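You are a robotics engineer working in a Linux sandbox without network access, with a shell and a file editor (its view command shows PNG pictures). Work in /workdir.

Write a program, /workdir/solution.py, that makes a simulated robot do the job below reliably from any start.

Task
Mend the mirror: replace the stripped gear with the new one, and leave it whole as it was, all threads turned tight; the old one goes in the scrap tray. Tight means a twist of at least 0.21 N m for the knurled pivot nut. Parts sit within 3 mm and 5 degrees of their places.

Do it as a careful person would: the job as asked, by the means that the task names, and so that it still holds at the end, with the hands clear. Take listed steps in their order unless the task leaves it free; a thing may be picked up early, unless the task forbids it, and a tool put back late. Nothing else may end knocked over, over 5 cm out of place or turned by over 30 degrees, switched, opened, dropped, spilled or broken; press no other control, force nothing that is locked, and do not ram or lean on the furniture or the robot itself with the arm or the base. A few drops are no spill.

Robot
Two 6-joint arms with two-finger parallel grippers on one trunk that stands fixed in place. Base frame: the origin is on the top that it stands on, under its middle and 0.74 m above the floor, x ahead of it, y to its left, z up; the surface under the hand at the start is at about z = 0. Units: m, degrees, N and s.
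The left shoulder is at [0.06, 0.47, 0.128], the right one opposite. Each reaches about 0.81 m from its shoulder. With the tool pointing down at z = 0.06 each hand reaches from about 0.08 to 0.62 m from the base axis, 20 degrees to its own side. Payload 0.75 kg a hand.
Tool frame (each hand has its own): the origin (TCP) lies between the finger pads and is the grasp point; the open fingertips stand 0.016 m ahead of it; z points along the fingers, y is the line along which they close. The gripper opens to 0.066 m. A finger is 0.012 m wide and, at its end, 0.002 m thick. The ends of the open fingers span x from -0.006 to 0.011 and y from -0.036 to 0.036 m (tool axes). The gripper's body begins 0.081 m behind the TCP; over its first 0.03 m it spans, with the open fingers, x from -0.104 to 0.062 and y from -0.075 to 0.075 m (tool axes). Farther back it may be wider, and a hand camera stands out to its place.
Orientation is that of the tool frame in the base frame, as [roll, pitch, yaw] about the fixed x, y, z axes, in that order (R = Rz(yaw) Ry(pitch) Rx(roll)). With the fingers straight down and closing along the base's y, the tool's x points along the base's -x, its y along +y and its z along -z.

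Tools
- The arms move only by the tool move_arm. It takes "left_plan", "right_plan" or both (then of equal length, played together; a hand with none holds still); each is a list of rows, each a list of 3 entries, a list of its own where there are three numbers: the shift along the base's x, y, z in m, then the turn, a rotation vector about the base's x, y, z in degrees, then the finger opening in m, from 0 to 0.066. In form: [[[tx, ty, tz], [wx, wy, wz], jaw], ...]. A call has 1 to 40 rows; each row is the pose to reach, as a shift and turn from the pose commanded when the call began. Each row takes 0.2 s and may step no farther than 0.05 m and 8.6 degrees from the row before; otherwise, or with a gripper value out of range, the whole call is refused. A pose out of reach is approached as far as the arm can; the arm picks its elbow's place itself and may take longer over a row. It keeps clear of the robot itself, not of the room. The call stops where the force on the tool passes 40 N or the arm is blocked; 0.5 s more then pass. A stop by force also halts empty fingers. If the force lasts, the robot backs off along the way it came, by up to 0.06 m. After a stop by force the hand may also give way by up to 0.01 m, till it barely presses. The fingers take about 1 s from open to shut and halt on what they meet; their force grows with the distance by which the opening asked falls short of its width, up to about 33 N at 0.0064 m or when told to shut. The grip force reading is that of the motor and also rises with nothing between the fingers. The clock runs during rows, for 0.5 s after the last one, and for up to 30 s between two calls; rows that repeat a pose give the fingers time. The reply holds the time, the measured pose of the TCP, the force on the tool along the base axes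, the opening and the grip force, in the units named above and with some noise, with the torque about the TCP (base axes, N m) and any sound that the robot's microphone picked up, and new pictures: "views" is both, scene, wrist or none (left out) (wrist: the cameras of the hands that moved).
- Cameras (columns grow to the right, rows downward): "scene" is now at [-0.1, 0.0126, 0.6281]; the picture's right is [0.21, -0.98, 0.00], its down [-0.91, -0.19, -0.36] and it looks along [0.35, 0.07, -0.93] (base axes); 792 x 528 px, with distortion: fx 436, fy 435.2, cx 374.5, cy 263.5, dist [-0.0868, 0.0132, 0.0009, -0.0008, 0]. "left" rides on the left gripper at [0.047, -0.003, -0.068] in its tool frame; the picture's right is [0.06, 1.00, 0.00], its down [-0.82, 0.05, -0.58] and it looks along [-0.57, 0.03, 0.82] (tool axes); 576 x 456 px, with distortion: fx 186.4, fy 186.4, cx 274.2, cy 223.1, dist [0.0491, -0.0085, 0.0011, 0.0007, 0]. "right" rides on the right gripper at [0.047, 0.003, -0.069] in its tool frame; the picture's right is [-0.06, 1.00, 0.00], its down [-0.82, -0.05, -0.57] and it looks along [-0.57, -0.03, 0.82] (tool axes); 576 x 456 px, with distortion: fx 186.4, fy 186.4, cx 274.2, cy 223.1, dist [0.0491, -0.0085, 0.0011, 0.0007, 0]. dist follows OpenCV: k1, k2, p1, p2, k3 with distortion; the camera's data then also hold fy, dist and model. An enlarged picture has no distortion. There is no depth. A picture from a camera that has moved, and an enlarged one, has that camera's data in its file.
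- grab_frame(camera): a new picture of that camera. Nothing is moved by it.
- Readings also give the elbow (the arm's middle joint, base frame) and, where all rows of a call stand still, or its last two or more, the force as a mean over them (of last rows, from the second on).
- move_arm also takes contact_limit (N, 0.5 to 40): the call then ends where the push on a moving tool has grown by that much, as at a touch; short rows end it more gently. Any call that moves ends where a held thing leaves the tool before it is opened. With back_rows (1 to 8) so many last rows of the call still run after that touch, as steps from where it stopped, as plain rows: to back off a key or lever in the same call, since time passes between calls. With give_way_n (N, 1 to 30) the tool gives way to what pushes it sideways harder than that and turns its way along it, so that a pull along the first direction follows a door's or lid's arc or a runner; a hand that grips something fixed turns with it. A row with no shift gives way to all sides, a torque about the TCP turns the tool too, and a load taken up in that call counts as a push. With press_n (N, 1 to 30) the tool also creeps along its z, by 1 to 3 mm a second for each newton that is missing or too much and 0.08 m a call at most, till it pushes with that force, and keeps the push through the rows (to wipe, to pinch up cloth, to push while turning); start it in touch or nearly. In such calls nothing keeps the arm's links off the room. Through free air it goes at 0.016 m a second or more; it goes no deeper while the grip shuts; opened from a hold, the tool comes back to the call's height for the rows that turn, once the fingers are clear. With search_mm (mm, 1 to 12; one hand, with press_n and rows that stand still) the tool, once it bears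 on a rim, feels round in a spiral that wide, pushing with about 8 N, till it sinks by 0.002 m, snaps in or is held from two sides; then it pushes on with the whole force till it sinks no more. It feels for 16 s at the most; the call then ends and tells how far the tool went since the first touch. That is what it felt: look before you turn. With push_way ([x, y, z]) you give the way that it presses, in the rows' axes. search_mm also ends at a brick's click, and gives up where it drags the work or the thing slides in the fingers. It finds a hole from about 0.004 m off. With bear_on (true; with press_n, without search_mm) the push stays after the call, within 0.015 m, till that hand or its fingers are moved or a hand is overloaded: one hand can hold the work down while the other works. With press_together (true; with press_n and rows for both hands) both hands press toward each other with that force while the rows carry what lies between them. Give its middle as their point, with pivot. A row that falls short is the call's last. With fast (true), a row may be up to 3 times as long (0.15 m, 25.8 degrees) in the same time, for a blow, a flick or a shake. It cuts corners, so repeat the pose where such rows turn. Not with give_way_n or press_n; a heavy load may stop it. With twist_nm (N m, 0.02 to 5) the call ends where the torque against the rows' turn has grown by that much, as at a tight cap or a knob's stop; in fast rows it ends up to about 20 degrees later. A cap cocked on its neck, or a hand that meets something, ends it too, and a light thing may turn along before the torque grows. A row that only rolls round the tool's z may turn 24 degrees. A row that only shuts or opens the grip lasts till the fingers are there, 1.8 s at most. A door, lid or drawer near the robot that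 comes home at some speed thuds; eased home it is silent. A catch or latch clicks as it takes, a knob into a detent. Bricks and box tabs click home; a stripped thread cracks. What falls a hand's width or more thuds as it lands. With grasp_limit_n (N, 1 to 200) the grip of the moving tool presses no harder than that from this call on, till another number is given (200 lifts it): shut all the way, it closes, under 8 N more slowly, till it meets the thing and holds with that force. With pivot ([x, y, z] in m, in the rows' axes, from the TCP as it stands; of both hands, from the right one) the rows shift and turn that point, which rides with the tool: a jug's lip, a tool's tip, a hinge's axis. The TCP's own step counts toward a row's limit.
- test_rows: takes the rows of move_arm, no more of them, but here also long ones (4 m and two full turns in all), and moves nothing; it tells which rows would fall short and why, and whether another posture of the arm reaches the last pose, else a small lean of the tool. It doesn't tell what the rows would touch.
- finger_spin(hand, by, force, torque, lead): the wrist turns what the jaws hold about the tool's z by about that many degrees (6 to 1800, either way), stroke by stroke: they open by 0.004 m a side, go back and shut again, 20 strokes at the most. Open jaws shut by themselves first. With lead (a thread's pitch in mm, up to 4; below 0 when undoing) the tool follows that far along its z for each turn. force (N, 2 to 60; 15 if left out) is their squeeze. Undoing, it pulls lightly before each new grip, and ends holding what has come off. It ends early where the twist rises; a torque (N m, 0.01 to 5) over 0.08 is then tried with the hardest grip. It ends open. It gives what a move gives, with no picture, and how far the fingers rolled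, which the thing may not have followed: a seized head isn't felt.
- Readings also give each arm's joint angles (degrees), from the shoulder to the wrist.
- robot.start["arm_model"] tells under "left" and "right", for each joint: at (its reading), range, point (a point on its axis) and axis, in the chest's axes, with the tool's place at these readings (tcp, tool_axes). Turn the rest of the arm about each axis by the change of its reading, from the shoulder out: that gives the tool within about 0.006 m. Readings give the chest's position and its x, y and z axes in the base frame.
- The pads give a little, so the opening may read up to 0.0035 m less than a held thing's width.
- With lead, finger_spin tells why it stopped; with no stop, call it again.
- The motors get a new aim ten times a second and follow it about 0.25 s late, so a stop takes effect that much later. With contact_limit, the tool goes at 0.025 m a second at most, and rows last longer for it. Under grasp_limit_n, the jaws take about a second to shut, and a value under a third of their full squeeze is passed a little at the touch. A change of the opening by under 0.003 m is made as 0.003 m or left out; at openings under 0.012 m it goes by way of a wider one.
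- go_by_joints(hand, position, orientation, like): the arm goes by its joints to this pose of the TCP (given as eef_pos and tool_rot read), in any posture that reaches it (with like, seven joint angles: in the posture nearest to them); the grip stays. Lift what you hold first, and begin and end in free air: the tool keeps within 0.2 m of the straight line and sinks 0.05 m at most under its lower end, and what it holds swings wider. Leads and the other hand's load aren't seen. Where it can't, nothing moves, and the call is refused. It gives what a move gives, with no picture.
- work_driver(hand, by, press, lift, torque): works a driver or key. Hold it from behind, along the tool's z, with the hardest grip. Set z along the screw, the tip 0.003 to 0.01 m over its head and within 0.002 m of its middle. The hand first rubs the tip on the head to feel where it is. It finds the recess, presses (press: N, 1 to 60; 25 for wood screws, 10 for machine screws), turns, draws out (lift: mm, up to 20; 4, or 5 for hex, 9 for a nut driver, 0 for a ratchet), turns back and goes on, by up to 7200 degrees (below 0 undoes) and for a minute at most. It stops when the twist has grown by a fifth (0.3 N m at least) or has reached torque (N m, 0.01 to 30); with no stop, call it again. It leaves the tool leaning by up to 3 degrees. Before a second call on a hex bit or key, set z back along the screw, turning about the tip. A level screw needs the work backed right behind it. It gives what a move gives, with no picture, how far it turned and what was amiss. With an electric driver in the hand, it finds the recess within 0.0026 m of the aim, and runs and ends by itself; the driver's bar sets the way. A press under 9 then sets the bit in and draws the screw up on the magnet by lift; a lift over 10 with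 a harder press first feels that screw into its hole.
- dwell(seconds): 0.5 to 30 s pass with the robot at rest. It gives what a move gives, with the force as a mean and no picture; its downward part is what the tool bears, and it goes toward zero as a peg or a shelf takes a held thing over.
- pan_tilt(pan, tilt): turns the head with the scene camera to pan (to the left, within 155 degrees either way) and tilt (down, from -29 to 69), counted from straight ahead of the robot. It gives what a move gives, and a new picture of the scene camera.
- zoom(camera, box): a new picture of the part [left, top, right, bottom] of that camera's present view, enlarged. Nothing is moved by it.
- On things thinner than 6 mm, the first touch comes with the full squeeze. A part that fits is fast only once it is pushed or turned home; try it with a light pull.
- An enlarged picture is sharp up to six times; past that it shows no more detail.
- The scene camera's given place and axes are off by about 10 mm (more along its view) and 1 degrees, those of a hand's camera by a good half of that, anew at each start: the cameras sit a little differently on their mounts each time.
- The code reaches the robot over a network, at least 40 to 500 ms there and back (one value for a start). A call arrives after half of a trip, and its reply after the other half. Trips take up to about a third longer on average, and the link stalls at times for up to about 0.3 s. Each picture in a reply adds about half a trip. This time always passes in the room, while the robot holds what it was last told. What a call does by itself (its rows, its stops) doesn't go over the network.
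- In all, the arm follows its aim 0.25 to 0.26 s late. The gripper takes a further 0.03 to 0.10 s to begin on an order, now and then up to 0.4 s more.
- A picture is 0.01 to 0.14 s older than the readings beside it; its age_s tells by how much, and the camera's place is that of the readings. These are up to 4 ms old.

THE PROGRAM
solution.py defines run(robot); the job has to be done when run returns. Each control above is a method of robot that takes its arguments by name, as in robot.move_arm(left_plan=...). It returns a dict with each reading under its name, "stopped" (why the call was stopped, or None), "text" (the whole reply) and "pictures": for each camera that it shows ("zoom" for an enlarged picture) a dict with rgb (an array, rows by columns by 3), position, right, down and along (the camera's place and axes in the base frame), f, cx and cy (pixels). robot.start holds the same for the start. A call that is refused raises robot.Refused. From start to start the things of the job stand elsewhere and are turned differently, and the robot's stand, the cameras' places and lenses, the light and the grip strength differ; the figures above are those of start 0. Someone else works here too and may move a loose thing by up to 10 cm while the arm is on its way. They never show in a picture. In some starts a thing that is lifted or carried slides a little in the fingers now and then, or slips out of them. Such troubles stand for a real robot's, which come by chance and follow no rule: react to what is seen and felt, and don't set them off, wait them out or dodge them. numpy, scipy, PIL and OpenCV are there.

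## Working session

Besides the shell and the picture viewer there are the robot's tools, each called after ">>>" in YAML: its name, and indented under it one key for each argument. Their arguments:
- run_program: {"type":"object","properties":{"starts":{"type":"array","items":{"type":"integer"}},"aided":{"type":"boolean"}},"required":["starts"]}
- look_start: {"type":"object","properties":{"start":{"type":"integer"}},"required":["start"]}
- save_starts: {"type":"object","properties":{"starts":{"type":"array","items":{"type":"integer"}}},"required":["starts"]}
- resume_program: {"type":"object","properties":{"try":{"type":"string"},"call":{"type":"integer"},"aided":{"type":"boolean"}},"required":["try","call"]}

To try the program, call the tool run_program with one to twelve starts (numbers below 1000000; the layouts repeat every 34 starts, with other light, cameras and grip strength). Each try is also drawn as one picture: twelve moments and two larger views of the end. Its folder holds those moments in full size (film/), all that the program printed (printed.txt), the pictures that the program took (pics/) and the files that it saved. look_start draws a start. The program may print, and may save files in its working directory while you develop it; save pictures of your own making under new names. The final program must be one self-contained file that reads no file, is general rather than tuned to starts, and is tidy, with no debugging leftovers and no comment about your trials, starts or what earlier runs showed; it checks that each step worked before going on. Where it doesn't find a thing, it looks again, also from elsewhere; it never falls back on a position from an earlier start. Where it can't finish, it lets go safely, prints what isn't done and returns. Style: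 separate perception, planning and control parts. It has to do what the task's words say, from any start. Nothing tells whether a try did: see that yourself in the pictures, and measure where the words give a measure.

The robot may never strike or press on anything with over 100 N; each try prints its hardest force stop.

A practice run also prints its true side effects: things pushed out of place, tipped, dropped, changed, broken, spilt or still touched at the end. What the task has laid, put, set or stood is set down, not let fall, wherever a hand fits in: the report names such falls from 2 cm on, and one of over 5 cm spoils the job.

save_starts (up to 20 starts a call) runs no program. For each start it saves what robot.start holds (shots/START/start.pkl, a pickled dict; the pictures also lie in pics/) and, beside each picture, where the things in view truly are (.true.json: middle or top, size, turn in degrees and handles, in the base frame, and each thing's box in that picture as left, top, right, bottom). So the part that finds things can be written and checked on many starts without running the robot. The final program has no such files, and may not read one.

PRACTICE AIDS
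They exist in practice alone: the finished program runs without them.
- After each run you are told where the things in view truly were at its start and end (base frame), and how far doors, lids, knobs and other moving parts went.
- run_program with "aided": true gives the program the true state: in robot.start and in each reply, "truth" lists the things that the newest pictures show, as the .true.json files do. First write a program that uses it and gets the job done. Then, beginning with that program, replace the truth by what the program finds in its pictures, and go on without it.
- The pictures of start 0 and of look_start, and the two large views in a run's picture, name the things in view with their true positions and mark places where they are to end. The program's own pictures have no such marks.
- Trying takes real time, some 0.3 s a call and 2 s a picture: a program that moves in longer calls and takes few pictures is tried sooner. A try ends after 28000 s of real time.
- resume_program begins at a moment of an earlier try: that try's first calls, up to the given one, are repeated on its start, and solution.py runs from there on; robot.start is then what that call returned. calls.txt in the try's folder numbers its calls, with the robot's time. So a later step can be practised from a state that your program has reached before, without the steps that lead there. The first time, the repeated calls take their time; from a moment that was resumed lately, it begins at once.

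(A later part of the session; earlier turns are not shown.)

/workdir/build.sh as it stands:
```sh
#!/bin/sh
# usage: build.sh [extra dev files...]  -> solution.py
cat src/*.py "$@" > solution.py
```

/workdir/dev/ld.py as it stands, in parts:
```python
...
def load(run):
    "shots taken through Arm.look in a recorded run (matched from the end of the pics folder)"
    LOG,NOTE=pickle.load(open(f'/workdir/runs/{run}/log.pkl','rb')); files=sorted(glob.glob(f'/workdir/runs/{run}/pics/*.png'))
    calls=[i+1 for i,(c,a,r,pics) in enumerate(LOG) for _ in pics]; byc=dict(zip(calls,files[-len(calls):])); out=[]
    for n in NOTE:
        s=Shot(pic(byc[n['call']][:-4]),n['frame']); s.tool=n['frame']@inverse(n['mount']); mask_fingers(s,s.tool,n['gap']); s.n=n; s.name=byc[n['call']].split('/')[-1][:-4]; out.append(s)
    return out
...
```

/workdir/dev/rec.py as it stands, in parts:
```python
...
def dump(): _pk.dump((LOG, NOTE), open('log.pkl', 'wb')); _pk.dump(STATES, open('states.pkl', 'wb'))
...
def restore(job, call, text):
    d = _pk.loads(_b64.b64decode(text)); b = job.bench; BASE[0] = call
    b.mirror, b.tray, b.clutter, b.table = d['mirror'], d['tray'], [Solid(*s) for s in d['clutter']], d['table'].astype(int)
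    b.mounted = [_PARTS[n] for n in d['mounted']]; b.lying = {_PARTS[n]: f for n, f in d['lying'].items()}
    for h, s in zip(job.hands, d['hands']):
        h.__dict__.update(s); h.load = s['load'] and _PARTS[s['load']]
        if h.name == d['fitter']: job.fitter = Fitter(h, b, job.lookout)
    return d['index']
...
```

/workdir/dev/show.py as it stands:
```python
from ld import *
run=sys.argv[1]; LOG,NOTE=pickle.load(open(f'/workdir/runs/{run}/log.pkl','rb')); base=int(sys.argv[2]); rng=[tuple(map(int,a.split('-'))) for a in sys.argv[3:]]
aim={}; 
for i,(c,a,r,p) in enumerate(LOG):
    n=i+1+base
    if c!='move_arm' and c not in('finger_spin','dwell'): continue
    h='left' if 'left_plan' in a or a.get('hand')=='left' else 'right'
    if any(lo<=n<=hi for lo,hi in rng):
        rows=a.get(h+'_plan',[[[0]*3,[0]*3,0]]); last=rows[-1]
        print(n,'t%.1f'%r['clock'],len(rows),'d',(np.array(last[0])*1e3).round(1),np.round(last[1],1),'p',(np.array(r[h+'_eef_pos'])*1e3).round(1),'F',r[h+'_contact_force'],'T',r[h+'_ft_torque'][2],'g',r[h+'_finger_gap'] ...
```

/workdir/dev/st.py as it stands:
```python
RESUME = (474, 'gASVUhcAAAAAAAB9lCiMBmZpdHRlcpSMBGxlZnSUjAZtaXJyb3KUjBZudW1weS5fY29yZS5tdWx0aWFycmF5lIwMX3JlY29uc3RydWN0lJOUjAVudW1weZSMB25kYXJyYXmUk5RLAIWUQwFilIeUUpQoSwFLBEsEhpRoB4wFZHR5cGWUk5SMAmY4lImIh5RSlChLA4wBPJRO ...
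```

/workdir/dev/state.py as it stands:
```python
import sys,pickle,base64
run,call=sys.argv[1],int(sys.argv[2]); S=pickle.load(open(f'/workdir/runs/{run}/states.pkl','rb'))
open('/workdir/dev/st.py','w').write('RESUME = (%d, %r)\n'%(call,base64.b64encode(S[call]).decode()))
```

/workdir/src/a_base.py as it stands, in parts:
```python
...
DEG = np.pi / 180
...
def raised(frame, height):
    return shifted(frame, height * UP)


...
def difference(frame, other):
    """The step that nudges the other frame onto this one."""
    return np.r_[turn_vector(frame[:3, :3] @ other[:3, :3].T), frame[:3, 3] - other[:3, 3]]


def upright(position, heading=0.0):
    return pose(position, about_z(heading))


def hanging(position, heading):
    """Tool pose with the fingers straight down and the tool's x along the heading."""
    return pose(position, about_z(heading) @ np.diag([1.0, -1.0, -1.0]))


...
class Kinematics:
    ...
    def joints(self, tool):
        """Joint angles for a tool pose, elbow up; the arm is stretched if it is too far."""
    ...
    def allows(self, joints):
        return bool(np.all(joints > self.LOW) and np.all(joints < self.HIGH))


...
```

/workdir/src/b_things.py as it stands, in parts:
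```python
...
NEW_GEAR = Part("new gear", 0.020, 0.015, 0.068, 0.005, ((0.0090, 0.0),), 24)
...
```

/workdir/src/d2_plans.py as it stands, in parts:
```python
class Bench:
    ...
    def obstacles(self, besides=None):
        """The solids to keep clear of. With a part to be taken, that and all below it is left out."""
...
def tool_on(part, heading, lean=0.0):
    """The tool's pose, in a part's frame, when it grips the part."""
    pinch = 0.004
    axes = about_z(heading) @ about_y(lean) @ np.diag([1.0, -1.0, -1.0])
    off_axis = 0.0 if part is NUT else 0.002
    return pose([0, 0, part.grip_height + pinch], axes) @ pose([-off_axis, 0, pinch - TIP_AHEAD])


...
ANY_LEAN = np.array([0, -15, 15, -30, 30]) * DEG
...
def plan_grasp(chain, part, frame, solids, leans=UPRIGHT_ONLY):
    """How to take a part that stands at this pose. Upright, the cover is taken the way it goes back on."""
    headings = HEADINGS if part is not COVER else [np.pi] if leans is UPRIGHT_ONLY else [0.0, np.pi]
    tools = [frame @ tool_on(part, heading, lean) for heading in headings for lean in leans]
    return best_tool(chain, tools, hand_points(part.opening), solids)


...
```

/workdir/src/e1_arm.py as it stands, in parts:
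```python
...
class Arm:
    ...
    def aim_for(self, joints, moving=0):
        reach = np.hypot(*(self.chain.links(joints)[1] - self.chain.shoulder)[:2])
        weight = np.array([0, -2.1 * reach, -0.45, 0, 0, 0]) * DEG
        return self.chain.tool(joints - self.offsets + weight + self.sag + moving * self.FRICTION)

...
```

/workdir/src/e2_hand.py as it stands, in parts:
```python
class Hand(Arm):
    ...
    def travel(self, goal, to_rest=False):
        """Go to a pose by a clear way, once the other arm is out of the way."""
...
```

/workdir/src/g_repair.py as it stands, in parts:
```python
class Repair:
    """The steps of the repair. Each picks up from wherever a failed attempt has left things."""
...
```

View /workdir/runs/023_start5/film.png

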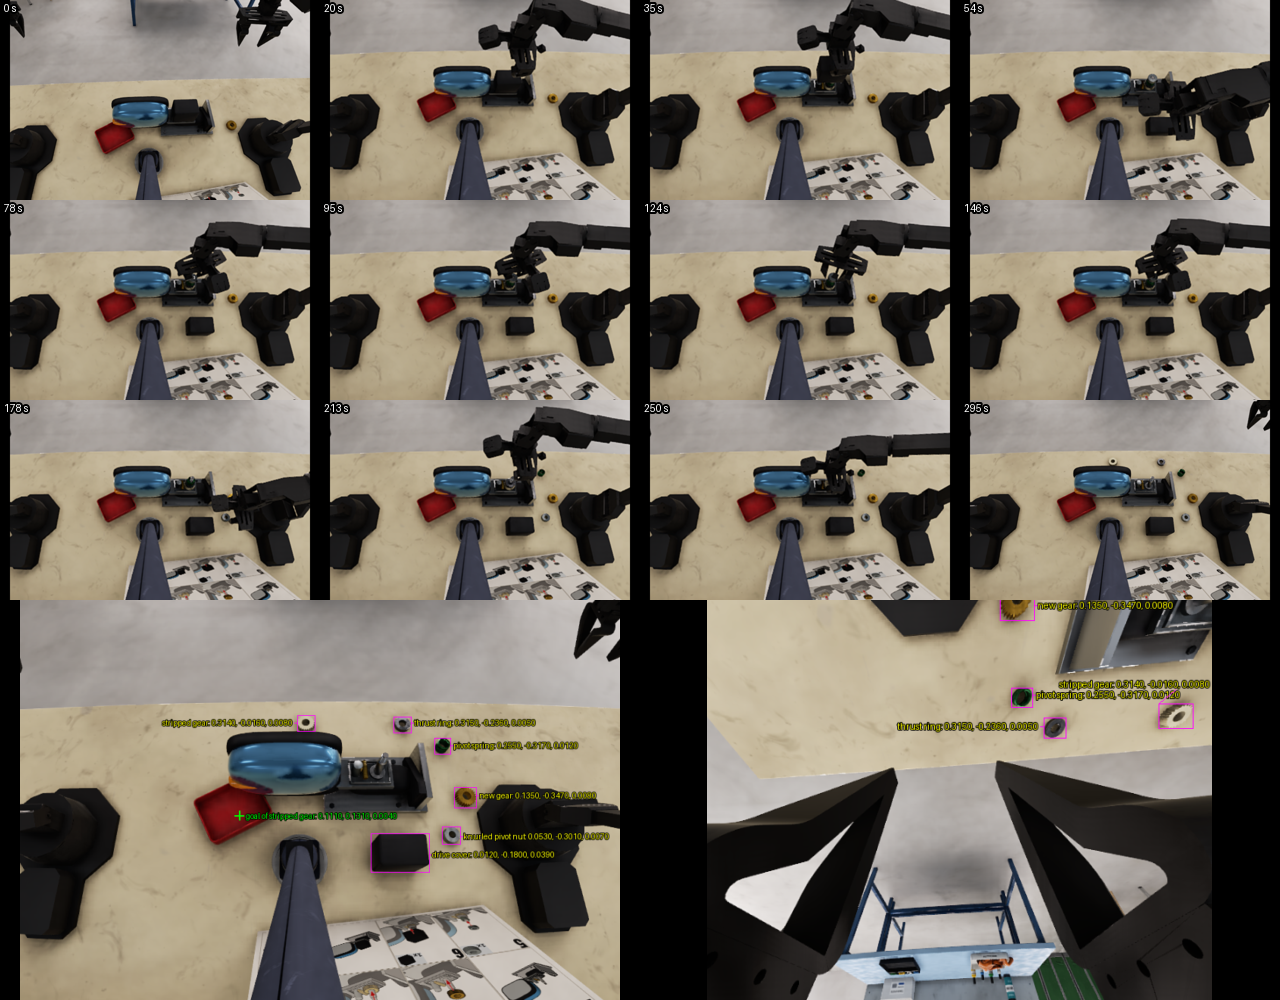

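```bash
cd /workdir; F='feel|stroke|\] run |spot tray'; echo S8; grep -v -E "$F" runs/023_start8/notes.txt | sed -n '/put on the new gear/,$p' | cut -c1-150; sed -n 170,184p runs/023_start5/calls.txt
```

```text
S8
== put on the new gear call 178 t 272.4
[180] find new gear 0.95/144 [ 0.5 -0.2 13.2] deg [-1.4  0.8  2.9] mm
[182] find new gear 0.99/144 [ 0.2  0.4 -2.1] deg [-0.7 -0.9 -0.8] mm
[186] STOP stopped in row 7 (left hand): the held thing left the tool; the commanded pose is now the measured one
[187] TROUBLE the new gear slipped from the fingers
[192] search new gear 0.85/144 [ 0.6 -0.4 -3. ] deg [ 0.6 -0.3  3.4] mm [0.0532 0.271  0.    ]
[194] find new gear 0.99/144 [ 0.5  0.1 -0.2] deg [-1.9 -1.8  3.2] mm
[196] find new gear 1.00/144 [ 0.5  0.1 -0.4] deg [-0.7 -1.2 -0.4] mm
[203] load new gear 0.96/125 [ 0.1  0.5 -0.4] deg [-0.  -0.2  0.2] mm
[205] load new gear 0.94/125 [ 0.1 -0.1 -0. ] deg [0.  0.  0.3] mm
[205] square [-0.1 -0.3  0. ] deg [ 0.   0.9 -0. ] mm
[234] fed 0.4000 14.6000 [-0.4  0.1 -0.2] deg [-0.4 -0.1  0. ] mm
[240] sight post  0.85/604 [0. 0. 0.] deg [ 0.  -0.1 -0.1] mm
[240] on post new gear 0.9911 1.5000
== put on the thrust ring call 240 t 345.5
[242] find thrust ring 0.80/191 [-0.3  0.1 -0. ] deg [0.3 1.4 2.7] mm
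[244] find thrust ring 0.77/191 [-0.2  0.3 -0. ] deg [-0.1 -1.3 -0.9] mm
[249] load thrust ring 0.71/166 [ 0.4  0.1 -0. ] deg [ 0.2 -0.2  0.3] mm
[251] load thrust ring 0.69/166 [-0.  -0.1  0. ] deg [-0.2 -0.   0.1] mm
[251] square [ 0.4 -0.   0. ] deg [ 0.3  0.1 -0.2] mm
[278] fed 0.3000 16.0000 [-0.4 -0.  -0.1] deg [-0.4 -1.   0. ] mm
[284] sight post  0.85/604 [-0. -0.  0.] deg [-0.1 -0.1 -0.2] mm
[284] on post thrust ring 0.8302 0.5000
== put on the pivot spring call 284 t 396.8
[286] find pivot spring 0.95/149 [-0.7 -0.3  0. ] deg [1.7 0.7 0.7] mm
[288] find pivot spring 0.86/148 [-1.2 -0.1 -0. ] deg [-1.5 -0.3  1. ] mm
[293] load pivot spring 0.69/118 [-0.5 -0.6 -0.1] deg [0.  0.6 1.2] mm
[295] load pivot spring 0.68/119 [ 0.2 -0.6  0.1] deg [-1.1 -0.3  0.9] mm
[295] square [-0.6  1.2  0. ] deg [-0.7 -0.3  1.3] mm
[317] fed -2.5000 17.8000 [-0.4 -0.  -0.4] deg [ 0.1 -0.7  0. ] mm
[323] sight post  0.86/598 [0. 0. 0.] deg [-0.1  0.1  0. ] mm
[323] on post pivot spring 0.5978 1.4000
== put on the pivot nut call 323 t 440.8
[325] find pivot nut 0.83/196 [-0.9  0.7  0.1] deg [0.2 1.9 0.9] mm
[327] find pivot nut 0.80/194 [-0.   0.7 -0. ] deg [-0.2 -1.  -0.2] mm
[332] load pivot nut 0.63/161 [ 0.1  1.1 -0. ] deg [-0.2  0.1 -0.2] mm
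[334] load pivot nut 0.65/161 [-0.2  0.1  0.1] deg [-0.  -0.3 -0.2] mm
[334] square [ 1.2  0.3 -0. ] deg [-0.  -0.6  0.3] mm
[342] fed 0.8000 15.7000 [-0.4 -0.1 -0.1] deg [-0.2 -0.1 -0. ] mm
[404] TROUBLE the pivot nut slipped from the fingers
[409] sight post  0.86/571 [-0. -0. -0.] deg [-0.   0.1 -0.2] mm
[409] on post pivot nut 0.8182 0.7000
[445] pull 0.0007 -22.7000
[452] pull 0.0011 -22.5000
[459] pull 0.0049 -5.7000
[461] load pivot nut 0.61/161 [ 0.   0.1 -0. ] deg [ 0.7 -0.9 -1.1] mm
[463] load pivot nut 0.59/159 [ 0.1 -0.  -0. ] deg [ 0.1 -0.1 -0. ] mm
[463] square [ 0.3 -0.2 -0. ] deg [-0.4  1.8 -0.9] mm
[470] fed 1.1000 15.1000 [-0.1 -0.2  0. ] deg [0.2 0.  0. ] mm
[529] TROUBLE the pivot nut slipped from the fingers
[534] sight post  0.85/571 [-0.  0.  0.] deg [ 0.2 -0.2  0.2] mm
[534] on post pivot nut 0.8701 0.6000
[571] pull 0.0014 -19.6000
[579] pull 0.0009 -22.4000
[586] pull 0.0053 -6.0000
[588] load pivot nut 0.57/157 [-0.1  0.7  0. ] deg [ 1.1 -1.1 -0.9] mm
[590] load pivot nut 0.68/157 [-0.3  0.2  0.1] deg [ 0.3 -0.1  0. ] mm
[590] square [ 1.  -0.3 -0. ] deg [-0.5  1.2 -0.9] mm
[596] fed 0.9000 15.1000 [-0.1 -0.2 -0.2] deg [-0.4 -0.3  0. ] mm
[666] tighten 0.1825 0.0300
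[671] tighten 0.3250 0.0300
[676] sight post  0.86/570 [-0. -0. -0.] deg [ 0.   0.  -0.1] mm
[676] on post pivot nut 0.8831 0.7000
== put on the drive cover call 676 t 1045.7
[678] find drive cover 1.00/124 [-0.1  0.1  0. ] deg [2.5 0.5 1.4] mm
[680] find drive cover 1.00/124 [-0.  0. -0.] deg [-1.  -0.3  0.1] mm
[686] load drive cover 0.99/98 [0.  0.2 0.1] deg [-0.2 -0.2  0.1] mm
[688] load drive cover 0.90/98 [-0.   0.1  0. ] deg [ 0.2  0.1 -0.3] mm
[688] square [-0.1 -0.4 -0. ] deg [-0.2  0.1 -0.2] mm
[702] fed 0.0000 15.6000 [-0.4  0.  -0.1] deg [0.6 0.4 0. ] mm
[707] sight post  0.83/210 [-0.4 -0.1  0. ] deg [ 0.9  0.5 -0.6] mm
[707] on post drive cover 0.7903 0.2000
[714] SOUND snap
[714] pressed 0.0100 20.1000
[717] sight post  0.81/210 [-0.   0.   0.1] deg [ 0.1  0.1 -0.9] mm
[717] on post drive cover 0.8306 -0.1000
== lay the stripped gear in the scrap tray call 717 t 1098.5
[719] find stripped gear 0.78/144 [ 0.7  0.2 15. ] deg [-0.1  1.9  2.2] mm
[721] find stripped gear 0.80/144 [ 0.7  0.3 14.9] deg [-0.1 -1.3 -0.7] mm
[727] load stripped gear 0.81/124 [ 0.4  0.  -0.7] deg [-0.7 -0.5  0.1] mm
[730] load stripped gear 0.75/122 [-0.1  1.4 -1.6] deg [0.2 0.3 0.2] mm
[738] rest stripped gear 0.0023
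[747] find mirror right 0.80/192 [-0.6 -3.1  1.9] deg [  7.3   0.3 -12.1] mm
[747] offsets [-1.7, -0.5, 0.1, 2.9, 1.1, 0.9]
[749] find stripped gear 0.75/144 [ 0.1 -0.7  1.3] deg [-7.  -5.9  2.6] mm
[751] find stripped gear 0.00/144 [ 0.  -0.1 -0. ] deg [ 4.7  2.5 -8. ] mm
[751] TROUBLE the stripped gear is not where it was
[756] search stripped gear 0.86/144 [ 0.1 -1.   2.6] deg [3.8 6.6 4.6] mm [0.264  0.0277 0.    ]
[758] find stripped gear 0.77/144 [ 0.1 -0.4  0.2] deg [-2.7 -0.4  2.8] mm
[760] find stripped gear 0.78/144 [ 0.2 -0.7  0.2] deg [-0.7 -0.6 -0.4] mm
[766] load stripped gear 0.82/127 [0.6 0.2 0.4] deg [ 0.4 -1.7  0. ] mm
[772] load stripped gear 0.75/127 [0.3 0.  0.1] deg [-0.3 -0.5  0.5] mm
[780] rest stripped gear 0.0020
[786] in tray 0.70/144 [ 0.6 -0.8 -0.2] deg [1.5 0.5 3.4] mm [ 0.0022 -0.0006  0.0074]
== clear the hands call 786 t 1212.2
170 273.4 s move_arm
171 275.5 s move_arm
172 280.1 s move_arm
173 280.4 s zoom
174 282.5 s move_arm
175 282.8 s zoom
176 284.0 s move_arm
177 284.9 s move_arm
178 285.9 s move_arm
179 286.8 s move_arm
180 288.5 s move_arm
181 290.3 s move_arm
182 295.1 s move_arm
```

View /workdir/runs/023_start8/film.png

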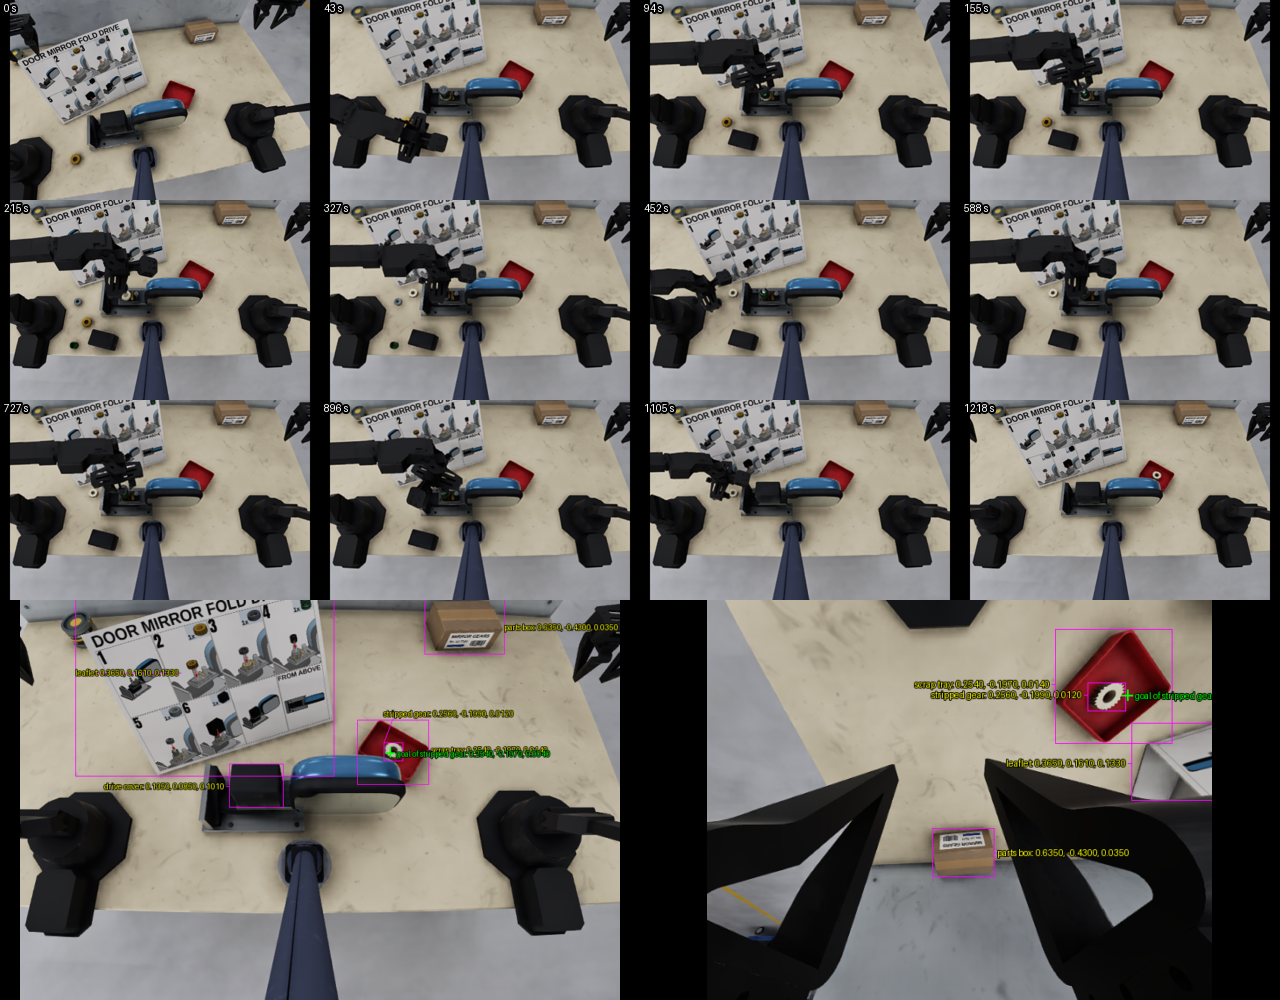

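```bash
cd /workdir/dev; python3 show.py 023_start8 0 183-187 394-405 523-530 655-672; grep -E "STOP|SOUND" ../runs/023_start{8,12,14}/notes.txt; F='feel|stroke|\] run |spot tray';  echo S12; grep -v -E "$F" ../runs/023_start12/notes.txt | sed -n '/put on the new gear/,$p' | cut -c1-150 | grep -v -E "square|sight post"; echo S14;  grep -v -E "$F" ../runs/023_start14/notes.txt | sed -n '1,/take off the drive/p;/put on the new gear/,/put on the thrust/p;/lay the/,$p' | cut -c1-150
```

```text
183 t280.0 3 d [-0.8 -1.1 -0.8] [-0.1  0.  -0.1] p [ 49.5 267.8  45.5] F [0.4, 0.7, -2.6] T 0.0 g 0.0582 0.0 roll -14.1  
184 t281.6 5 d [ -0.    0.2 -22.2] [ 0.2 -0.  -0. ] p [ 49.3 268.5  23. ] F [-0.1, -1.3, -1.4] T 0.05 g 0.0582 0.0 roll -14.1  
185 t283.4 1 d [0. 0. 0.] [0. 0. 0.] p [ 49.2 268.4  23.1] F [0.0, -1.6, -0.4] T 0.03 g 0.0393 32.8 roll -14.1 {'grasp_limit_n': 200} 
186 t285.8 7 d [-0.4  0.5 24.9] [-0.   0.1  0.1] p [ 49.3 267.6  48.6] F [0.1, 1.4, 1.4] T 0.04 g 0.0 23.3 roll -14.0  stopped in row 7 (left hand): the held t
187 t287.2 1 d [0. 0. 0.] [0. 0. 0.] p [ 49.3 267.6  48.6] F [0.0, 2.6, 0.9] T 0.0 g 0.0581 0.1 roll -14.0  
394 t562.5 3 d [0. 0. 0.] [  0.3  -0.5 -55. ] p [138.7 104.5 141.1] F [0.4, -4.6, 1.5] T 0.08 g 0.0315 9.4 roll -76.9  
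395 t563.7 3 d [0. 0. 0.] [  0.3  -0.5 -55. ] p [138.7 104.9 140.9] F [-0.4, 2.3, -0.4] T 0.01 g 0.0315 9.9 roll -132.1  
396 t564.8 1 d [0. 0. 0.] [0. 0. 0.] p [139.4 104.9 140.8] F [-0.1, 0.2, -1.3] T -0.02 g 0.0415 0.1 roll -132.2  
397 t567.6 11 d [0. 0. 0.] [   0.8   -1.2 -139.6] p [139.4 105.1 141. ] F [-0.7, 1.6, -1.4] T 0.03 g 0.0415 0.1 roll 87.5  
398 t568.9 3 d [-0.1  0.1 -1.6] [ 0.1 -0.  -0.6] p [138.8 106.  138.6] F [0.4, 1.1, -1.9] T 0.0 g 0.0415 0.1 roll 87.6  
399 t570.5 1 d [0. 0. 0.] [0. 0. 0.] p [139.2 104.5 138.9] F [0.8, -3.5, 0.3] T 0.0 g 0.0315 10.0 roll 87.5 {'grasp_limit_n': 12} 
400 t571.9 3 d [0. 0. 0.] [  0.3  -0.4 -55. ] p [139.1 104.3 138.8] F [0.1, -1.4, 0.0] T 0.01 g 0.0314 9.8 roll 32.7  
401 t573.2 3 d [0. 0. 0.] [  0.3  -0.4 -55. ] p [139.  104.2 138.8] F [-0.6, -3.9, 0.8] T 0.1 g 0.0309 7.5 roll -22.1  
402 t574.4 3 d [0. 0. 0.] [  0.3  -0.4 -55. ] p [142.7 106.6 139. ] F [2.4, -1.2, 0.5] T 0.12 g 0.0309 10.5 roll -76.5  
403 t576.2 3 d [0. 0. 0.] [  0.3  -0.4 -55. ] p [153.1 100.4 139.9] F [6.2, -8.3, -11.4] T 0.26 g 0.0246 6.6 roll -130.7  
404 t577.4 1 d [0. 0. 0.] [0. 0. 0.] p [140.8 103.2 139.9] F [1.7, -5.1, 0.5] T -0.04 g 0.05 0.1 roll -132.5  
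523 t788.1 11 d [0. 0. 0.] [   0.2   -0.4 -139.7] p [139.3 106.  140.4] F [0.3, 0.7, -0.8] T 0.02 g 0.0416 0.1 roll 87.5  
524 t790.0 1 d [0. 0. 0.] [0. 0. 0.] p [139.7 104.6 140.6] F [0.9, -2.8, -0.1] T 0.03 g 0.0314 9.8 roll 87.9 {'grasp_limit_n': 12} 
525 t791.2 3 d [0. 0. 0.] [  0.1  -0.2 -55. ] p [139.4 104.1 140.6] F [-0.3, -0.8, 0.9] T 0.03 g 0.0314 10.3 roll 33.3  
526 t793.0 3 d [0. 0. 0.] [  0.1  -0.2 -55. ] p [139.3 105.9 140.7] F [0.3, -0.6, -0.6] T 0.09 g 0.0307 9.5 roll -21.7  
527 t794.2 3 d [0. 0. 0.] [  0.1  -0.2 -55. ] p [143.1 106.9 140.9] F [2.5, 0.4, 0.4] T 0.12 g 0.0306 9.6 roll -76.1  
528 t795.5 3 d [0. 0. 0.] [  0.1  -0.2 -55. ] p [156.2 102.5 140.8] F [8.0, -11.8, -9.1] T 0.28 g 0.0259 6.4 roll -129.7  
529 t796.8 1 d [0. 0. 0.] [0. 0. 0.] p [139.6 103.5 140.6] F [0.7, -6.1, 0.1] T 0.0 g 0.0499 0.1 roll -131.8  
655 t1018.2 3 d [0. 0. 0.] [  0.1  -0.3 -55. ] p [140.5 105.1 139.3] F [0.5, -1.2, 1.1] T 0.03 g 0.0308 10.5 roll -77.4  
656 t1020.1 3 d [0. 0. 0.] [  0.1  -0.3 -55. ] p [149.4 100.5 139.9] F [6.3, -10.5, -4.1] T 0.22 g 0.0266 9.4 roll -131.1  
657 t1021.1 1 d [0. 0. 0.] [0. 0. 0.] p [138.8 103.4 139.9] F [0.6, -3.9, -0.4] T -0.02 g 0.0416 0.0 roll -132.2  
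658 t1024.0 11 d [0. 0. 0.] [   0.4   -0.7 -139.6] p [138.2 104.2 139.2] F [1.1, -1.6, -1.4] T -0.02 g 0.0416 0.1 roll 87.3  
659 t1025.3 3 d [ 0.1  0.  -0.5] [-0.  -0.  -0.7] p [139.6 104.4 138.7] F [-1.2, 1.1, -2.7] T -0.01 g 0.0416 0.2 roll 87.2  
660 t1026.6 3 d [-0.2  0.6 -0. ] [0.  0.1 0. ] p [138.9 105.6 137.9] F [1.3, -5.5, 0.0] T 0.03 g 0.0416 0.1 roll 87.1  
661 t1027.7 1 d [0. 0. 0.] [0. 0. 0.] p [139.1 104.6 138.4] F [1.2, -3.4, 0.5] T -0.01 g 0.0309 32.9 roll 87.2 {'grasp_limit_n': 200} 
662 t1028.5 1 d [0. 0. 0.] [ 0. -0. -2.] p [139.1 104.6 138.4] F [1.5, -6.5, -1.3] T 0.29 g 0.0309 33.0 roll 87.0  
663 t1029.6 1 d [0. 0. 0.] [0 0 0] p [ 259.1 -470.2  268.1] F [0.1, -0.7, 0.0] T 0.01 g 0.066 0.1 roll 0.0 {'seconds': 0.5} 
664 t1030.8 1 d [0. 0. 0.] [0 0 0] p [ 259.1 -470.2  268.1] F [-0.7, -0.2, -0.6] T 0.02 g 0.066 0.0 roll 0.0 {'seconds': 0.5} 
665 t1031.9 1 d [0. 0. 0.] [0 0 0] p [ 259.1 -470.2  268.1] F [0.8, 0.7, -0.4] T 0.02 g 0.066 0.0 roll 0.0 {'seconds': 0.5} 
666 t1033.1 1 d [0. 0. 0.] [0 0 0] p [ 259.1 -470.2  268.1] F [0.4, 0.1, 0.1] T 0.01 g 0.066 0.0 roll 0.0 {'seconds': 0.5} 
667 t1033.9 1 d [0. 0. 0.] [ 0. -0. -2.] p [139.2 104.6 138.4] F [0.4, -4.6, 0.3] T 0.47 g 0.0309 32.5 roll 85.9  
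668 t1035.1 1 d [0. 0. 0.] [0 0 0] p [ 259.1 -470.2  268.1] F [-0.9, -0.6, 0.2] T -0.04 g 0.066 0.1 roll 0.0 {'seconds': 0.5} 
669 t1036.2 1 d [0. 0. 0.] [0 0 0] p [ 259.1 -470.2  268.1] F [-1.3, -0.7, -0.6] T -0.01 g 0.066 0.0 roll 0.0 {'seconds': 0.5} 
670 t1037.4 1 d [0. 0. 0.] [0 0 0] p [ 259.1 -470.2  268.1] F [0.6, 0.2, -0.6] T 0.04 g 0.066 0.1 roll 0.0 {'seconds': 0.5} 
671 t1038.5 1 d [0. 0. 0.] [0 0 0] p [ 259.1 -470.2  268.1] F [0.5, -0.1, -0.3] T 0.01 g 0.066 0.0 roll 0.0 {'seconds': 0.5} 
672 t1039.6 1 d [0. 0. 0.] [0. 0. 0.] p [138.8 105.  138.4] F [0.2, -1.7, -0.9] T 0.01 g 0.0499 0.0 roll 83.1  
../runs/023_start8/notes.txt:[21] SOUND pop
../runs/023_start8/notes.txt:[186] STOP stopped in row 7 (left hand): the held thing left the tool; the commanded pose is now the measured one
../runs/023_start8/notes.txt:[714] SOUND snap
../runs/023_start12/notes.txt:[21] SOUND pop
../runs/023_start12/notes.txt:[502] SOUND snap
../runs/023_start14/notes.txt:[23] SOUND pop
../runs/023_start14/notes.txt:[521] SOUND snap
S12
== put on the new gear call 170 t 277.8
[172] find new gear 0.81/144 [-0.5 -0.1  0.4] deg [ 4.7 -3.7  1.3] mm
[174] find new gear 0.53/144 [0.1 0.5 4. ] deg [-1.  -1.2 -7.4] mm
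[181] load new gear 0.85/123 [-0.6  0.6  2.7] deg [ 4.1 -0.3 -7.5] mm
[184] load new gear 0.86/123 [-0.3  0.   0.8] deg [ 0.1 -0.5  0.1] mm
[189] rest new gear 0.0045
[194] find new gear 0.96/144 [0.5 0.2 0. ] deg [-0.8 -1.5  4.4] mm
[196] find new gear 0.97/144 [ 0.1  0.2 -0. ] deg [ 1.3  0.5 -0.2] mm
[203] load new gear 0.86/124 [ 0.1  0.2 -0.9] deg [ 0.1 -0.4 -0.2] mm
[205] load new gear 0.91/124 [ 0.1 -0.5  0. ] deg [-0.4 -0.2  0.3] mm
[235] fed 0.9000 15.0000 [-0.1 -0.2 -0.5] deg [ 1.4 -1.  -0. ] mm
[241] on post new gear 0.9912 2.0000
== put on the thrust ring call 241 t 375.7
[243] find thrust ring 0.86/192 [-0.3 -0.5  0. ] deg [-1.6  0.4  4.6] mm
[245] find thrust ring 0.76/190 [-0.2 -0.2 -0. ] deg [ 1.1 -0.3 -0.8] mm
[250] load thrust ring 0.63/167 [ 0.1 -0.2 -0. ] deg [-0.2 -0.1  0.4] mm
[252] load thrust ring 0.71/168 [-0.1  0.1  0. ] deg [-0.  -0.4 -0.1] mm
[275] fed 0.8000 20.3000 [-0.3 -0.2  0.1] deg [ 0.8 -0.4  0. ] mm
[281] on post thrust ring 0.8396 2.1000
== put on the pivot spring call 281 t 425.0
[283] find pivot spring 0.94/150 [-0.5 -0.6 -0. ] deg [-1.1  0.4  0.6] mm
[285] find pivot spring 0.80/150 [-0.3 -0.6  0. ] deg [1.5 0.3 0.8] mm
[292] load pivot spring 0.68/119 [ 0.1 -2.4  0.1] deg [-0.8 -0.3 -0.6] mm
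[294] load pivot spring 0.77/119 [ 0.2 -0.1  0.2] deg [-0.4 -0.2 -0. ] mm
[316] fed -0.6000 17.0000 [-0.4 -0.1  0.1] deg [0.8 0.2 0. ] mm
[322] on post pivot spring 0.5204 5.7000
[322] TROUBLE the pivot spring is not down on its seat
[327] on post pivot spring 0.4796 5.4000
[334] load pivot spring 0.76/120 [ 0.5 -0.7  0.2] deg [-0.2 -0.6  0.8] mm
[336] load pivot spring 0.79/119 [ 0.  -1.8  0. ] deg [-0.1  0.1 -0.5] mm
[356] fed -0.5000 14.4000 [-0.6 -0.1 -0.1] deg [ 0.9 -1.7  0. ] mm
[362] on post pivot spring 0.7253 0.4000
== put on the pivot nut call 362 t 521.6
[364] find pivot nut 0.78/195 [ 0.1 -1.1  0. ] deg [-1.1  0.3  4.3] mm
[366] find pivot nut 0.69/198 [ 0.2 -0.8  0. ] deg [ 1.2  0.  -0.6] mm
[371] load pivot nut 0.60/163 [ 0.1  0.6 -0. ] deg [-0.1 -0.2 -0.2] mm
[373] load pivot nut 0.62/161 [-0.3 -0.6  0. ] deg [ 0.2 -0.4 -0.2] mm
[379] fed 1.6000 19.1000 [-0.4 -0.3  0.1] deg [ 0.3 -0.   0. ] mm
[431] tighten -0.0250 0.0350
[432] tighten -0.0250 0.0350
[433] tighten -0.0350 0.0350
[434] tighten -0.0350 0.0350
[435] tighten -0.0450 0.0350
[436] tighten -0.0450 0.0350
[437] tighten -0.0050 0.0350
[438] tighten -0.0250 0.0350
[439] tighten -0.0150 0.0350
[440] tighten -0.0450 0.0350
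[441] tighten -0.0150 0.0350
[442] tighten 0.0650 0.0350
[443] tighten 0.0250 0.0350
[444] tighten -0.0450 0.0350
[445] tighten -0.0350 0.0350
[446] tighten -0.0350 0.0350
[461] tighten 0.1875 0.0400
[466] tighten 0.3450 0.0400
[471] on post pivot nut 0.8462 1.2000
== put on the drive cover call 471 t 698.0
[473] find drive cover 1.00/124 [ 0.3 -0.  -0.1] deg [-0.3  1.6 -1.8] mm
[475] find drive cover 1.00/192 [ 0.7 -0.2  0.1] deg [ 0.6 -0.2  0.7] mm
[480] load drive cover 0.99/164 [-0.4  0.7  0.1] deg [-0.5 -0.4 -0.5] mm
[482] load drive cover 0.97/164 [ 0.1  0.1 -0. ] deg [0.2 0.1 0.1] mm
[492] fed 0.2000 14.5000 [-0.1 -0.   0.1] deg [0.3 0.4 0. ] mm
[497] on post drive cover 0.9062 0.2000
[502] SOUND snap
[502] pressed 0.0060 24.5000
[505] on post drive cover 0.8854 -0.2000
== lay the stripped gear in the scrap tray call 505 t 746.6
[511] find mirror right 0.62/151 [ 0.7 -0.2 -3.1] deg [ 9.5  9.3 -0.7] mm
[511] offsets [0.1, -0.2, -0.1, -0.2, 0.8, -1.8]
[513] find stripped gear 0.79/144 [-0.   0.5 -1.4] deg [0.8 3.9 4.2] mm
[515] find stripped gear 0.81/144 [-0.5  0.2 -1.4] deg [ 0.6  0.7 -0. ] mm
[520] load stripped gear 0.30/122 [0.2 2.2 1.4] deg [ 1.8 -1.2 -2.3] mm
[524] load stripped gear 0.72/127 [-0.3  0.3  0.1] deg [ 0.6 -0.   0.6] mm
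[532] rest stripped gear 0.0029
[538] in tray 0.73/144 [-0.2 -0.3 -0.3] deg [-0.5 -2.5  4.6] mm [-0.0017  0.0015  0.0086]
== clear the hands call 538 t 806.1
S14
== look over the bench call 2 t 0.0
[3] spot mirror [0.86, 0.15]
[3] spot board [0.4, 0.78]
[11] find mirror right 0.87/302 [-0.2  0.5 -0.2] deg [ 5.2  2.7 -3.7] mm
[11] offsets [0.4, -0.5, -0.1, -0.5, 0.3, 0.1]
[13] sight post  0.93/246 [ 0.1 -0.   0. ] deg [-0.   0.8  0.9] mm
[13] offsets [0.4, -0.4, -0.0, -0.5, 0.2, 0.1]
[17] search new gear 0.97/144 [-1.1  0.1  5.7] deg [ 0.3 -2.1  5.3] mm [0.2701 0.046  0.    ]
== take off the drive cover call 17 t 28.7
== put on the new gear call 175 t 328.3
[181] find mirror left 0.78/223 [ 0.7 -0.8  2.7] deg [15.  -1.5  0.8] mm
[181] offsets [-0.3, 0.0, 0.5, -0.8, -0.3, 1.7]
[183] find new gear 0.90/144 [ 0.5 -0.2  0.7] deg [-1.9  2.2 -0.5] mm
[185] find new gear 0.41/144 [ 0.5 -0.2  3.7] deg [-1.1  0.4 -7.3] mm
[185] TROUBLE the new gear is not where it was
[190] search new gear 0.92/144 [-0.4  0.6  6.2] deg [ 0.9  0.4 -0.5] mm [0.2688 0.0443 0.    ]
[192] find new gear 0.88/144 [ 0.4 -0.4  0.1] deg [-1.1  1.4 -0.5] mm
[194] find new gear 0.42/144 [ 0.2 -0.2  7.5] deg [ -0.9   0.8 -13.7] mm
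[194] TROUBLE the new gear is not where it was
[199] search new gear 0.92/144 [0.2 0.7 6.2] deg [ 0.9  0.1 -0.4] mm [0.2687 0.0446 0.    ]
[201] find new gear 0.88/144 [ 0.5 -0.3  0.2] deg [-1.1  1.5 -0.7] mm
[203] find new gear 0.41/144 [-0.3  0.   7.5] deg [ -0.9   0.5 -13.3] mm
[203] TROUBLE the new gear is not where it was
[208] search new gear 0.90/144 [0.3 0.2 6.2] deg [ 1.  -0.  -0.4] mm [0.2689 0.0447 0.    ]
[210] find new gear 0.90/144 [ 0.6 -0.1  0.1] deg [-1.4  1.4 -0.5] mm
[212] find new gear 0.40/144 [ 0.4 -0.2  7.5] deg [ -0.7   0.8 -13.3] mm
[212] TROUBLE the new gear is not where it was
[217] search new gear 0.91/144 [0.3 0.6 6.2] deg [ 0.9 -0.1 -0.2] mm [0.2689 0.0449 0.    ]
[219] find new gear 0.88/144 [ 0.5 -0.3  0.1] deg [-1.4  1.4 -0.5] mm
[221] find new gear 0.87/144 [ 0.3 -0.8 -0. ] deg [-0.7 -0.5  0.1] mm
[227] load new gear 0.77/124 [-0.1  0.3 -0.1] deg [ 0.6 -0.4  0.2] mm
[230] load new gear 0.85/125 [  6.1  -0.1 -13.2] deg [0.3 0.4 0.9] mm
[238] rest new gear -0.0004
[244] find new gear 0.96/144 [-1.   0.3  0.3] deg [4.7 1.1 4.6] mm
[246] find new gear 0.92/144 [-0.8  0.3 15.2] deg [0.  0.6 0.3] mm
[253] load new gear 0.93/128 [ -0.2   0.6 -14.8] deg [-0.4  1.   0. ] mm
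[255] load new gear 0.91/129 [-0.3 -0.4 -0. ] deg [0.1 0.2 0.2] mm
[255] square [-0.  -0.5 -0. ] deg [ 0.5 -1.  -1.2] mm
[285] fed 1.9000 15.9000 [ 0.1 -0.2 -0. ] deg [0.5 0.4 0. ] mm
[291] sight post  0.84/625 [ 0. -0.  0.] deg [0.3 0.1 0.4] mm
[291] on post new gear 0.9825 2.4000
== put on the thrust ring call 291 t 528.1
== lay the stripped gear in the scrap tray call 526 t 911.2
[529] find stripped gear 0.71/144 [ 0.4 -0.2  0.8] deg [-4.8 -0.5  0.5] mm
[531] find stripped gear 0.61/144 [0.1 0.4 0.6] deg [-0.2  0.5 -0.6] mm
[536] load stripped gear 0.78/125 [-0.1 -0.1 -0.2] deg [ 0.5  0.  -0.3] mm
[540] load stripped gear 0.74/125 [0.1 0.  0.3] deg [ 0.6 -0.6 -0.2] mm
[549] rest stripped gear -0.0006
[555] in tray 0.69/144 [-0.4 -1.1  0.6] deg [ 1.6 -1.5 -0.4] mm [ 0.0006 -0.0044  0.0036]
== clear the hands call 555 t 967.1
```

```bash
cd /workdir; python3 dev/state.py 023_start5 171; cat > dev/x6.py <<'EOF'

def run(robot):
    job = Repair(robot); restore(job, *RESUME); h = job.fitter.hand; b = job.bench
    print(robot.start.get('arm_model', {}).get('right') if robot.start.get('arm_model') else list(robot.start))
    F = upright([0.1385, -0.3478, 0.003])
    h.jaw = 0.058
    h.travel(hanging([0.18, -0.29, 0.16], 240 * DEG))
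    out = []
    def test(tools):
        aims = [h.aim_for(h.chain.joints(t)) for t in tools]
        rows = [[s[3:].tolist(), (s[:3] / DEG).tolist(), h.jaw] for s in (difference(a, h.aim) for a in aims)]
        return robot.test_rows(right_plan=rows)
    shown = 0
    for lean in (0, 15, -15, 30, -30):
        line = []
        for heading in np.arange(-180, 180, 20):
            t = F @ tool_on(NEW_GEAR, heading * DEG, lean * DEG); j = h.chain.joints(t)
            if not h.chain.allows(j): continue
            r = test([raised(t, z) for z in (0.10, 0.06, 0.04, 0.03, 0.02, 0.01, 0.0)])
            out.append((lean, heading, t, j, {k: v for k, v in r.items() if k != 'pictures'}))
            if shown < 2: print(lean, heading, {k: v for k, v in r.items() if k != 'pictures'}); shown += 1
    _pk.dump(out, open('tests.pkl', 'wb'))
    t = F @ tool_on(NEW_GEAR, 0, 0); g = plan_grasp(h.chain, NEW_GEAR, F, b.obstacles(NEW_GEAR), ANY_LEAN).tool
    h.travel(raised(g, 0.09)); aims = [h.aim_for(h.chain.joints(raised(g, z))) for z in (0.06, 0.03, 0.015, 0.0, 0.0)]
    r = robot.move_arm(right_plan=[[s[3:].tolist(), (s[:3] / DEG).tolist(), h.jaw] for s in (difference(a, h.aim) for a in aims)], views='both')
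    print({k: v for k, v in r.items() if k not in ('pictures', 'truth')})
EOF
./build.sh dev/rec.py dev/st.py dev/x6.py; python3 - <<'EOF'
import pickle
d=pickle.load(open('/workdir/shots/0/start.pkl','rb')); print(d['arm_model']['left'])
EOF
```

```text
{'at': [10.57, -7.33, 0.01, 86.07, 0.01, 102.1, 10.51], 'range': [[-175.0, 175.0], [-104.0, 70.0], [0.0, 0.0], [2.0, 178.0], [-175.0, 175.0], [-105.0, 126.0], [-175.0, 175.0]], 'point': [[0.06, 0.47, -0.048], [0.06, 0.47, 0.0], [0.06, 0.47, 0.0], [0.0804, 0.4662, 0.3052], [0.2732, 0.4302, 0.3443], [0.3696, 0.4122, 0.3638], [0.3681, 0.4125, 0.2591]], 'axis': [[0.0, 0.0, -1.0], [0.1834, 0.983, 0.0], [0.0, 0.0, 0.0], [0.1834, 0.983, 0.0], [-0.9641, 0.1799, -0.1954], [0.1835, 0.983, -0.0001], [0.0143, -0.0025, 0.9999]], 'slides': [False, False, False, False, False, False, False], 'tcp': [0.3669, 0.4127, 0.1641], 'tool_axes': [[-0.9999, 0.0003, 0.0135], [0.0003, 1.0, 0.0025], [-0.0135, 0.0025, -0.9999]]}
```

>>> resume_program:
  try: "023_start5"
  call: 171
  aided: true

```text
start 5: the program ran to its end; ended at 303 s after 83 calls; force stops 0; side effects: none; picture: runs/024_start5/film.png
truly, at the start (base frame, m): new gear middle [0.135, -0.347, 0.008], turned 78.0 degrees; drive cover middle [0.165, -0.135, 0.101], turned 90.0 degrees; scrap top [0.111, 0.131, 0.004], turned 118.0 degrees
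truly, at the end (base frame, m): new gear middle [0.135, -0.347, 0.008], turned 78.0 degrees; thrust ring middle [0.315, -0.236, 0.005], turned 88.0 degrees; pivot spring middle [0.255, -0.317, 0.012], turned 28.0 degrees; knurled pivot nut middle [0.053, -0.301, 0.007], turned 7.0 degrees; drive cover middle [0.012, -0.18, 0.039], turned 88.0 degrees; stripped gear middle [0.314, -0.016, 0.008], turned 44.0 degrees; scrap top [0.111, 0.131, 0.004], turned 118.0 degrees; leaflet middle [-0.196, -0.142, 0.133], turned 95.0 degrees
r', 'centre': [0.314, -0.016, 0.008], 'size': [0.04, 0.04, 0.015], 'yaw': 44.0, 'tilt': 0, 'foot_top_z': [0.0, 0.015]}, {'name': 'scrap', 'top': [0.111, 0.131, 0.004], 'size': [0.124, 0.094], 'yaw': 118.0}, {'name': 'leaflet', 'centre': [-0.196, -0.142, 0.133], 'size': [0.42, 0.193, 0.265], 'yaw': 95.0, 'tilt': 0, 'foot_top_z': [0.0, 0.265]}, {'name': 'scrap tray', 'centre': [0.111, 0.131, 0.014], 'size': [0.13, 0.1, 0.028], 'yaw': 118.0, 'tilt': 0, 'foot_top_z': [0.0, 0.028]}]}
{'stopped': None, 'text': "clock: 302.6\nleft_eef_pos: [0.2601, 0.4701, 0.2695]\nleft_tool_rot: [-180.0, 0.2, -179.9]\nleft_contact_force: [0.2, 0.0, 0.5]\nleft_ft_torque: [0.0, 0.01, 0.0]\nleft_finger_gap: 0.066\nleft_gripper_force: 0.1\nleft_joint angles: [0.0, -29.5, 0.0, 109.8, -0.1, 99.6, 0.0]\nleft_elbow: [-0.0361, 0.4701, 0.4181]\nright_eef_pos: [0.1418, -0.3442, 0.0684]\nright_tool_rot: [179.3, -14.7, -164.1]\nright_contact_force: [1.0, 0.9, 4.0]\nright_ft_torque: [-0.2, 0.16, 0.07]\nright_finger_gap: 0.0582\nright_gripper_force: 0.0\nright_joint angles: [46.4, -22.5, 0.0, 146.2, 8.5, 69.0, 26.5]\nright_elbow: [0.019, -0.5129, 0.4279]\nright hand out of reach, approached as far as the arm can: row 2 (row 2: the arm would meet the robot's body; short by 0.014 m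 and 0.0 degrees)\nright joints allow a turn about the tool's z of: [0.0, -100.0]\nchest position: [0.0001, -0.0002, 0.1278]\nchest axes: [[1.0, 0.0, 0.0], [0.0, 1.0, 0.0], [0.0, 0.0, 1.0]]\nhead pan, tilt: [0.1, 68.8]", 'clock': 302.6, 'left_eef_pos': [0.2601, 0.4701, 0.2695], 'left_tool_rot': [-180.0, 0.2, -179.9], 'left_contact_force': [0.2, 0.0, 0.5], 'left_ft_torque': [0.0, 0.01, 0.0], 'left_finger_gap': 0.066, 'left_gripper_force': 0.1, 'left_joint angles': [0.0, -29.5, 0.0, 109.8, -0.1, 99.6, 0.0], 'left_elbow': [-0.0361, 0.4701, 0.4181], 'right_eef_pos': [0.1418, -0.3442, 0.0684], 'right_tool_rot': [179.3, -14.7, -164.1], 'right_contact_force': [1.0, 0.9, 4.0], 'right_ft_torque': [-0.2, 0.16, 0.07], 'right_finger_gap': 0.0582, 'right_gripper_force': 0.0, 'right_joint angles': [46.4, -22.5, 0.0, 146.2, 8.5, 69.0, 26.5], 'right_elbow': [0.019, -0.5129, 0.4279], 'right hand out of reach, approached as far as the arm can': "row 2 (row 2: the arm would meet the robot's body; short by 0.014 m and 0.0 degrees)", "right joints allow a turn about the tool's z of": [0.0, -100.0], 'chest position': [0.0001, -0.0002, 0.1278], 'chest axes': [[1.0, 0.0, 0.0], [0.0, 1.0, 0.0], [0.0, 0.0, 1.0]], 'head pan, tilt': [0.1, 68.8]}
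```

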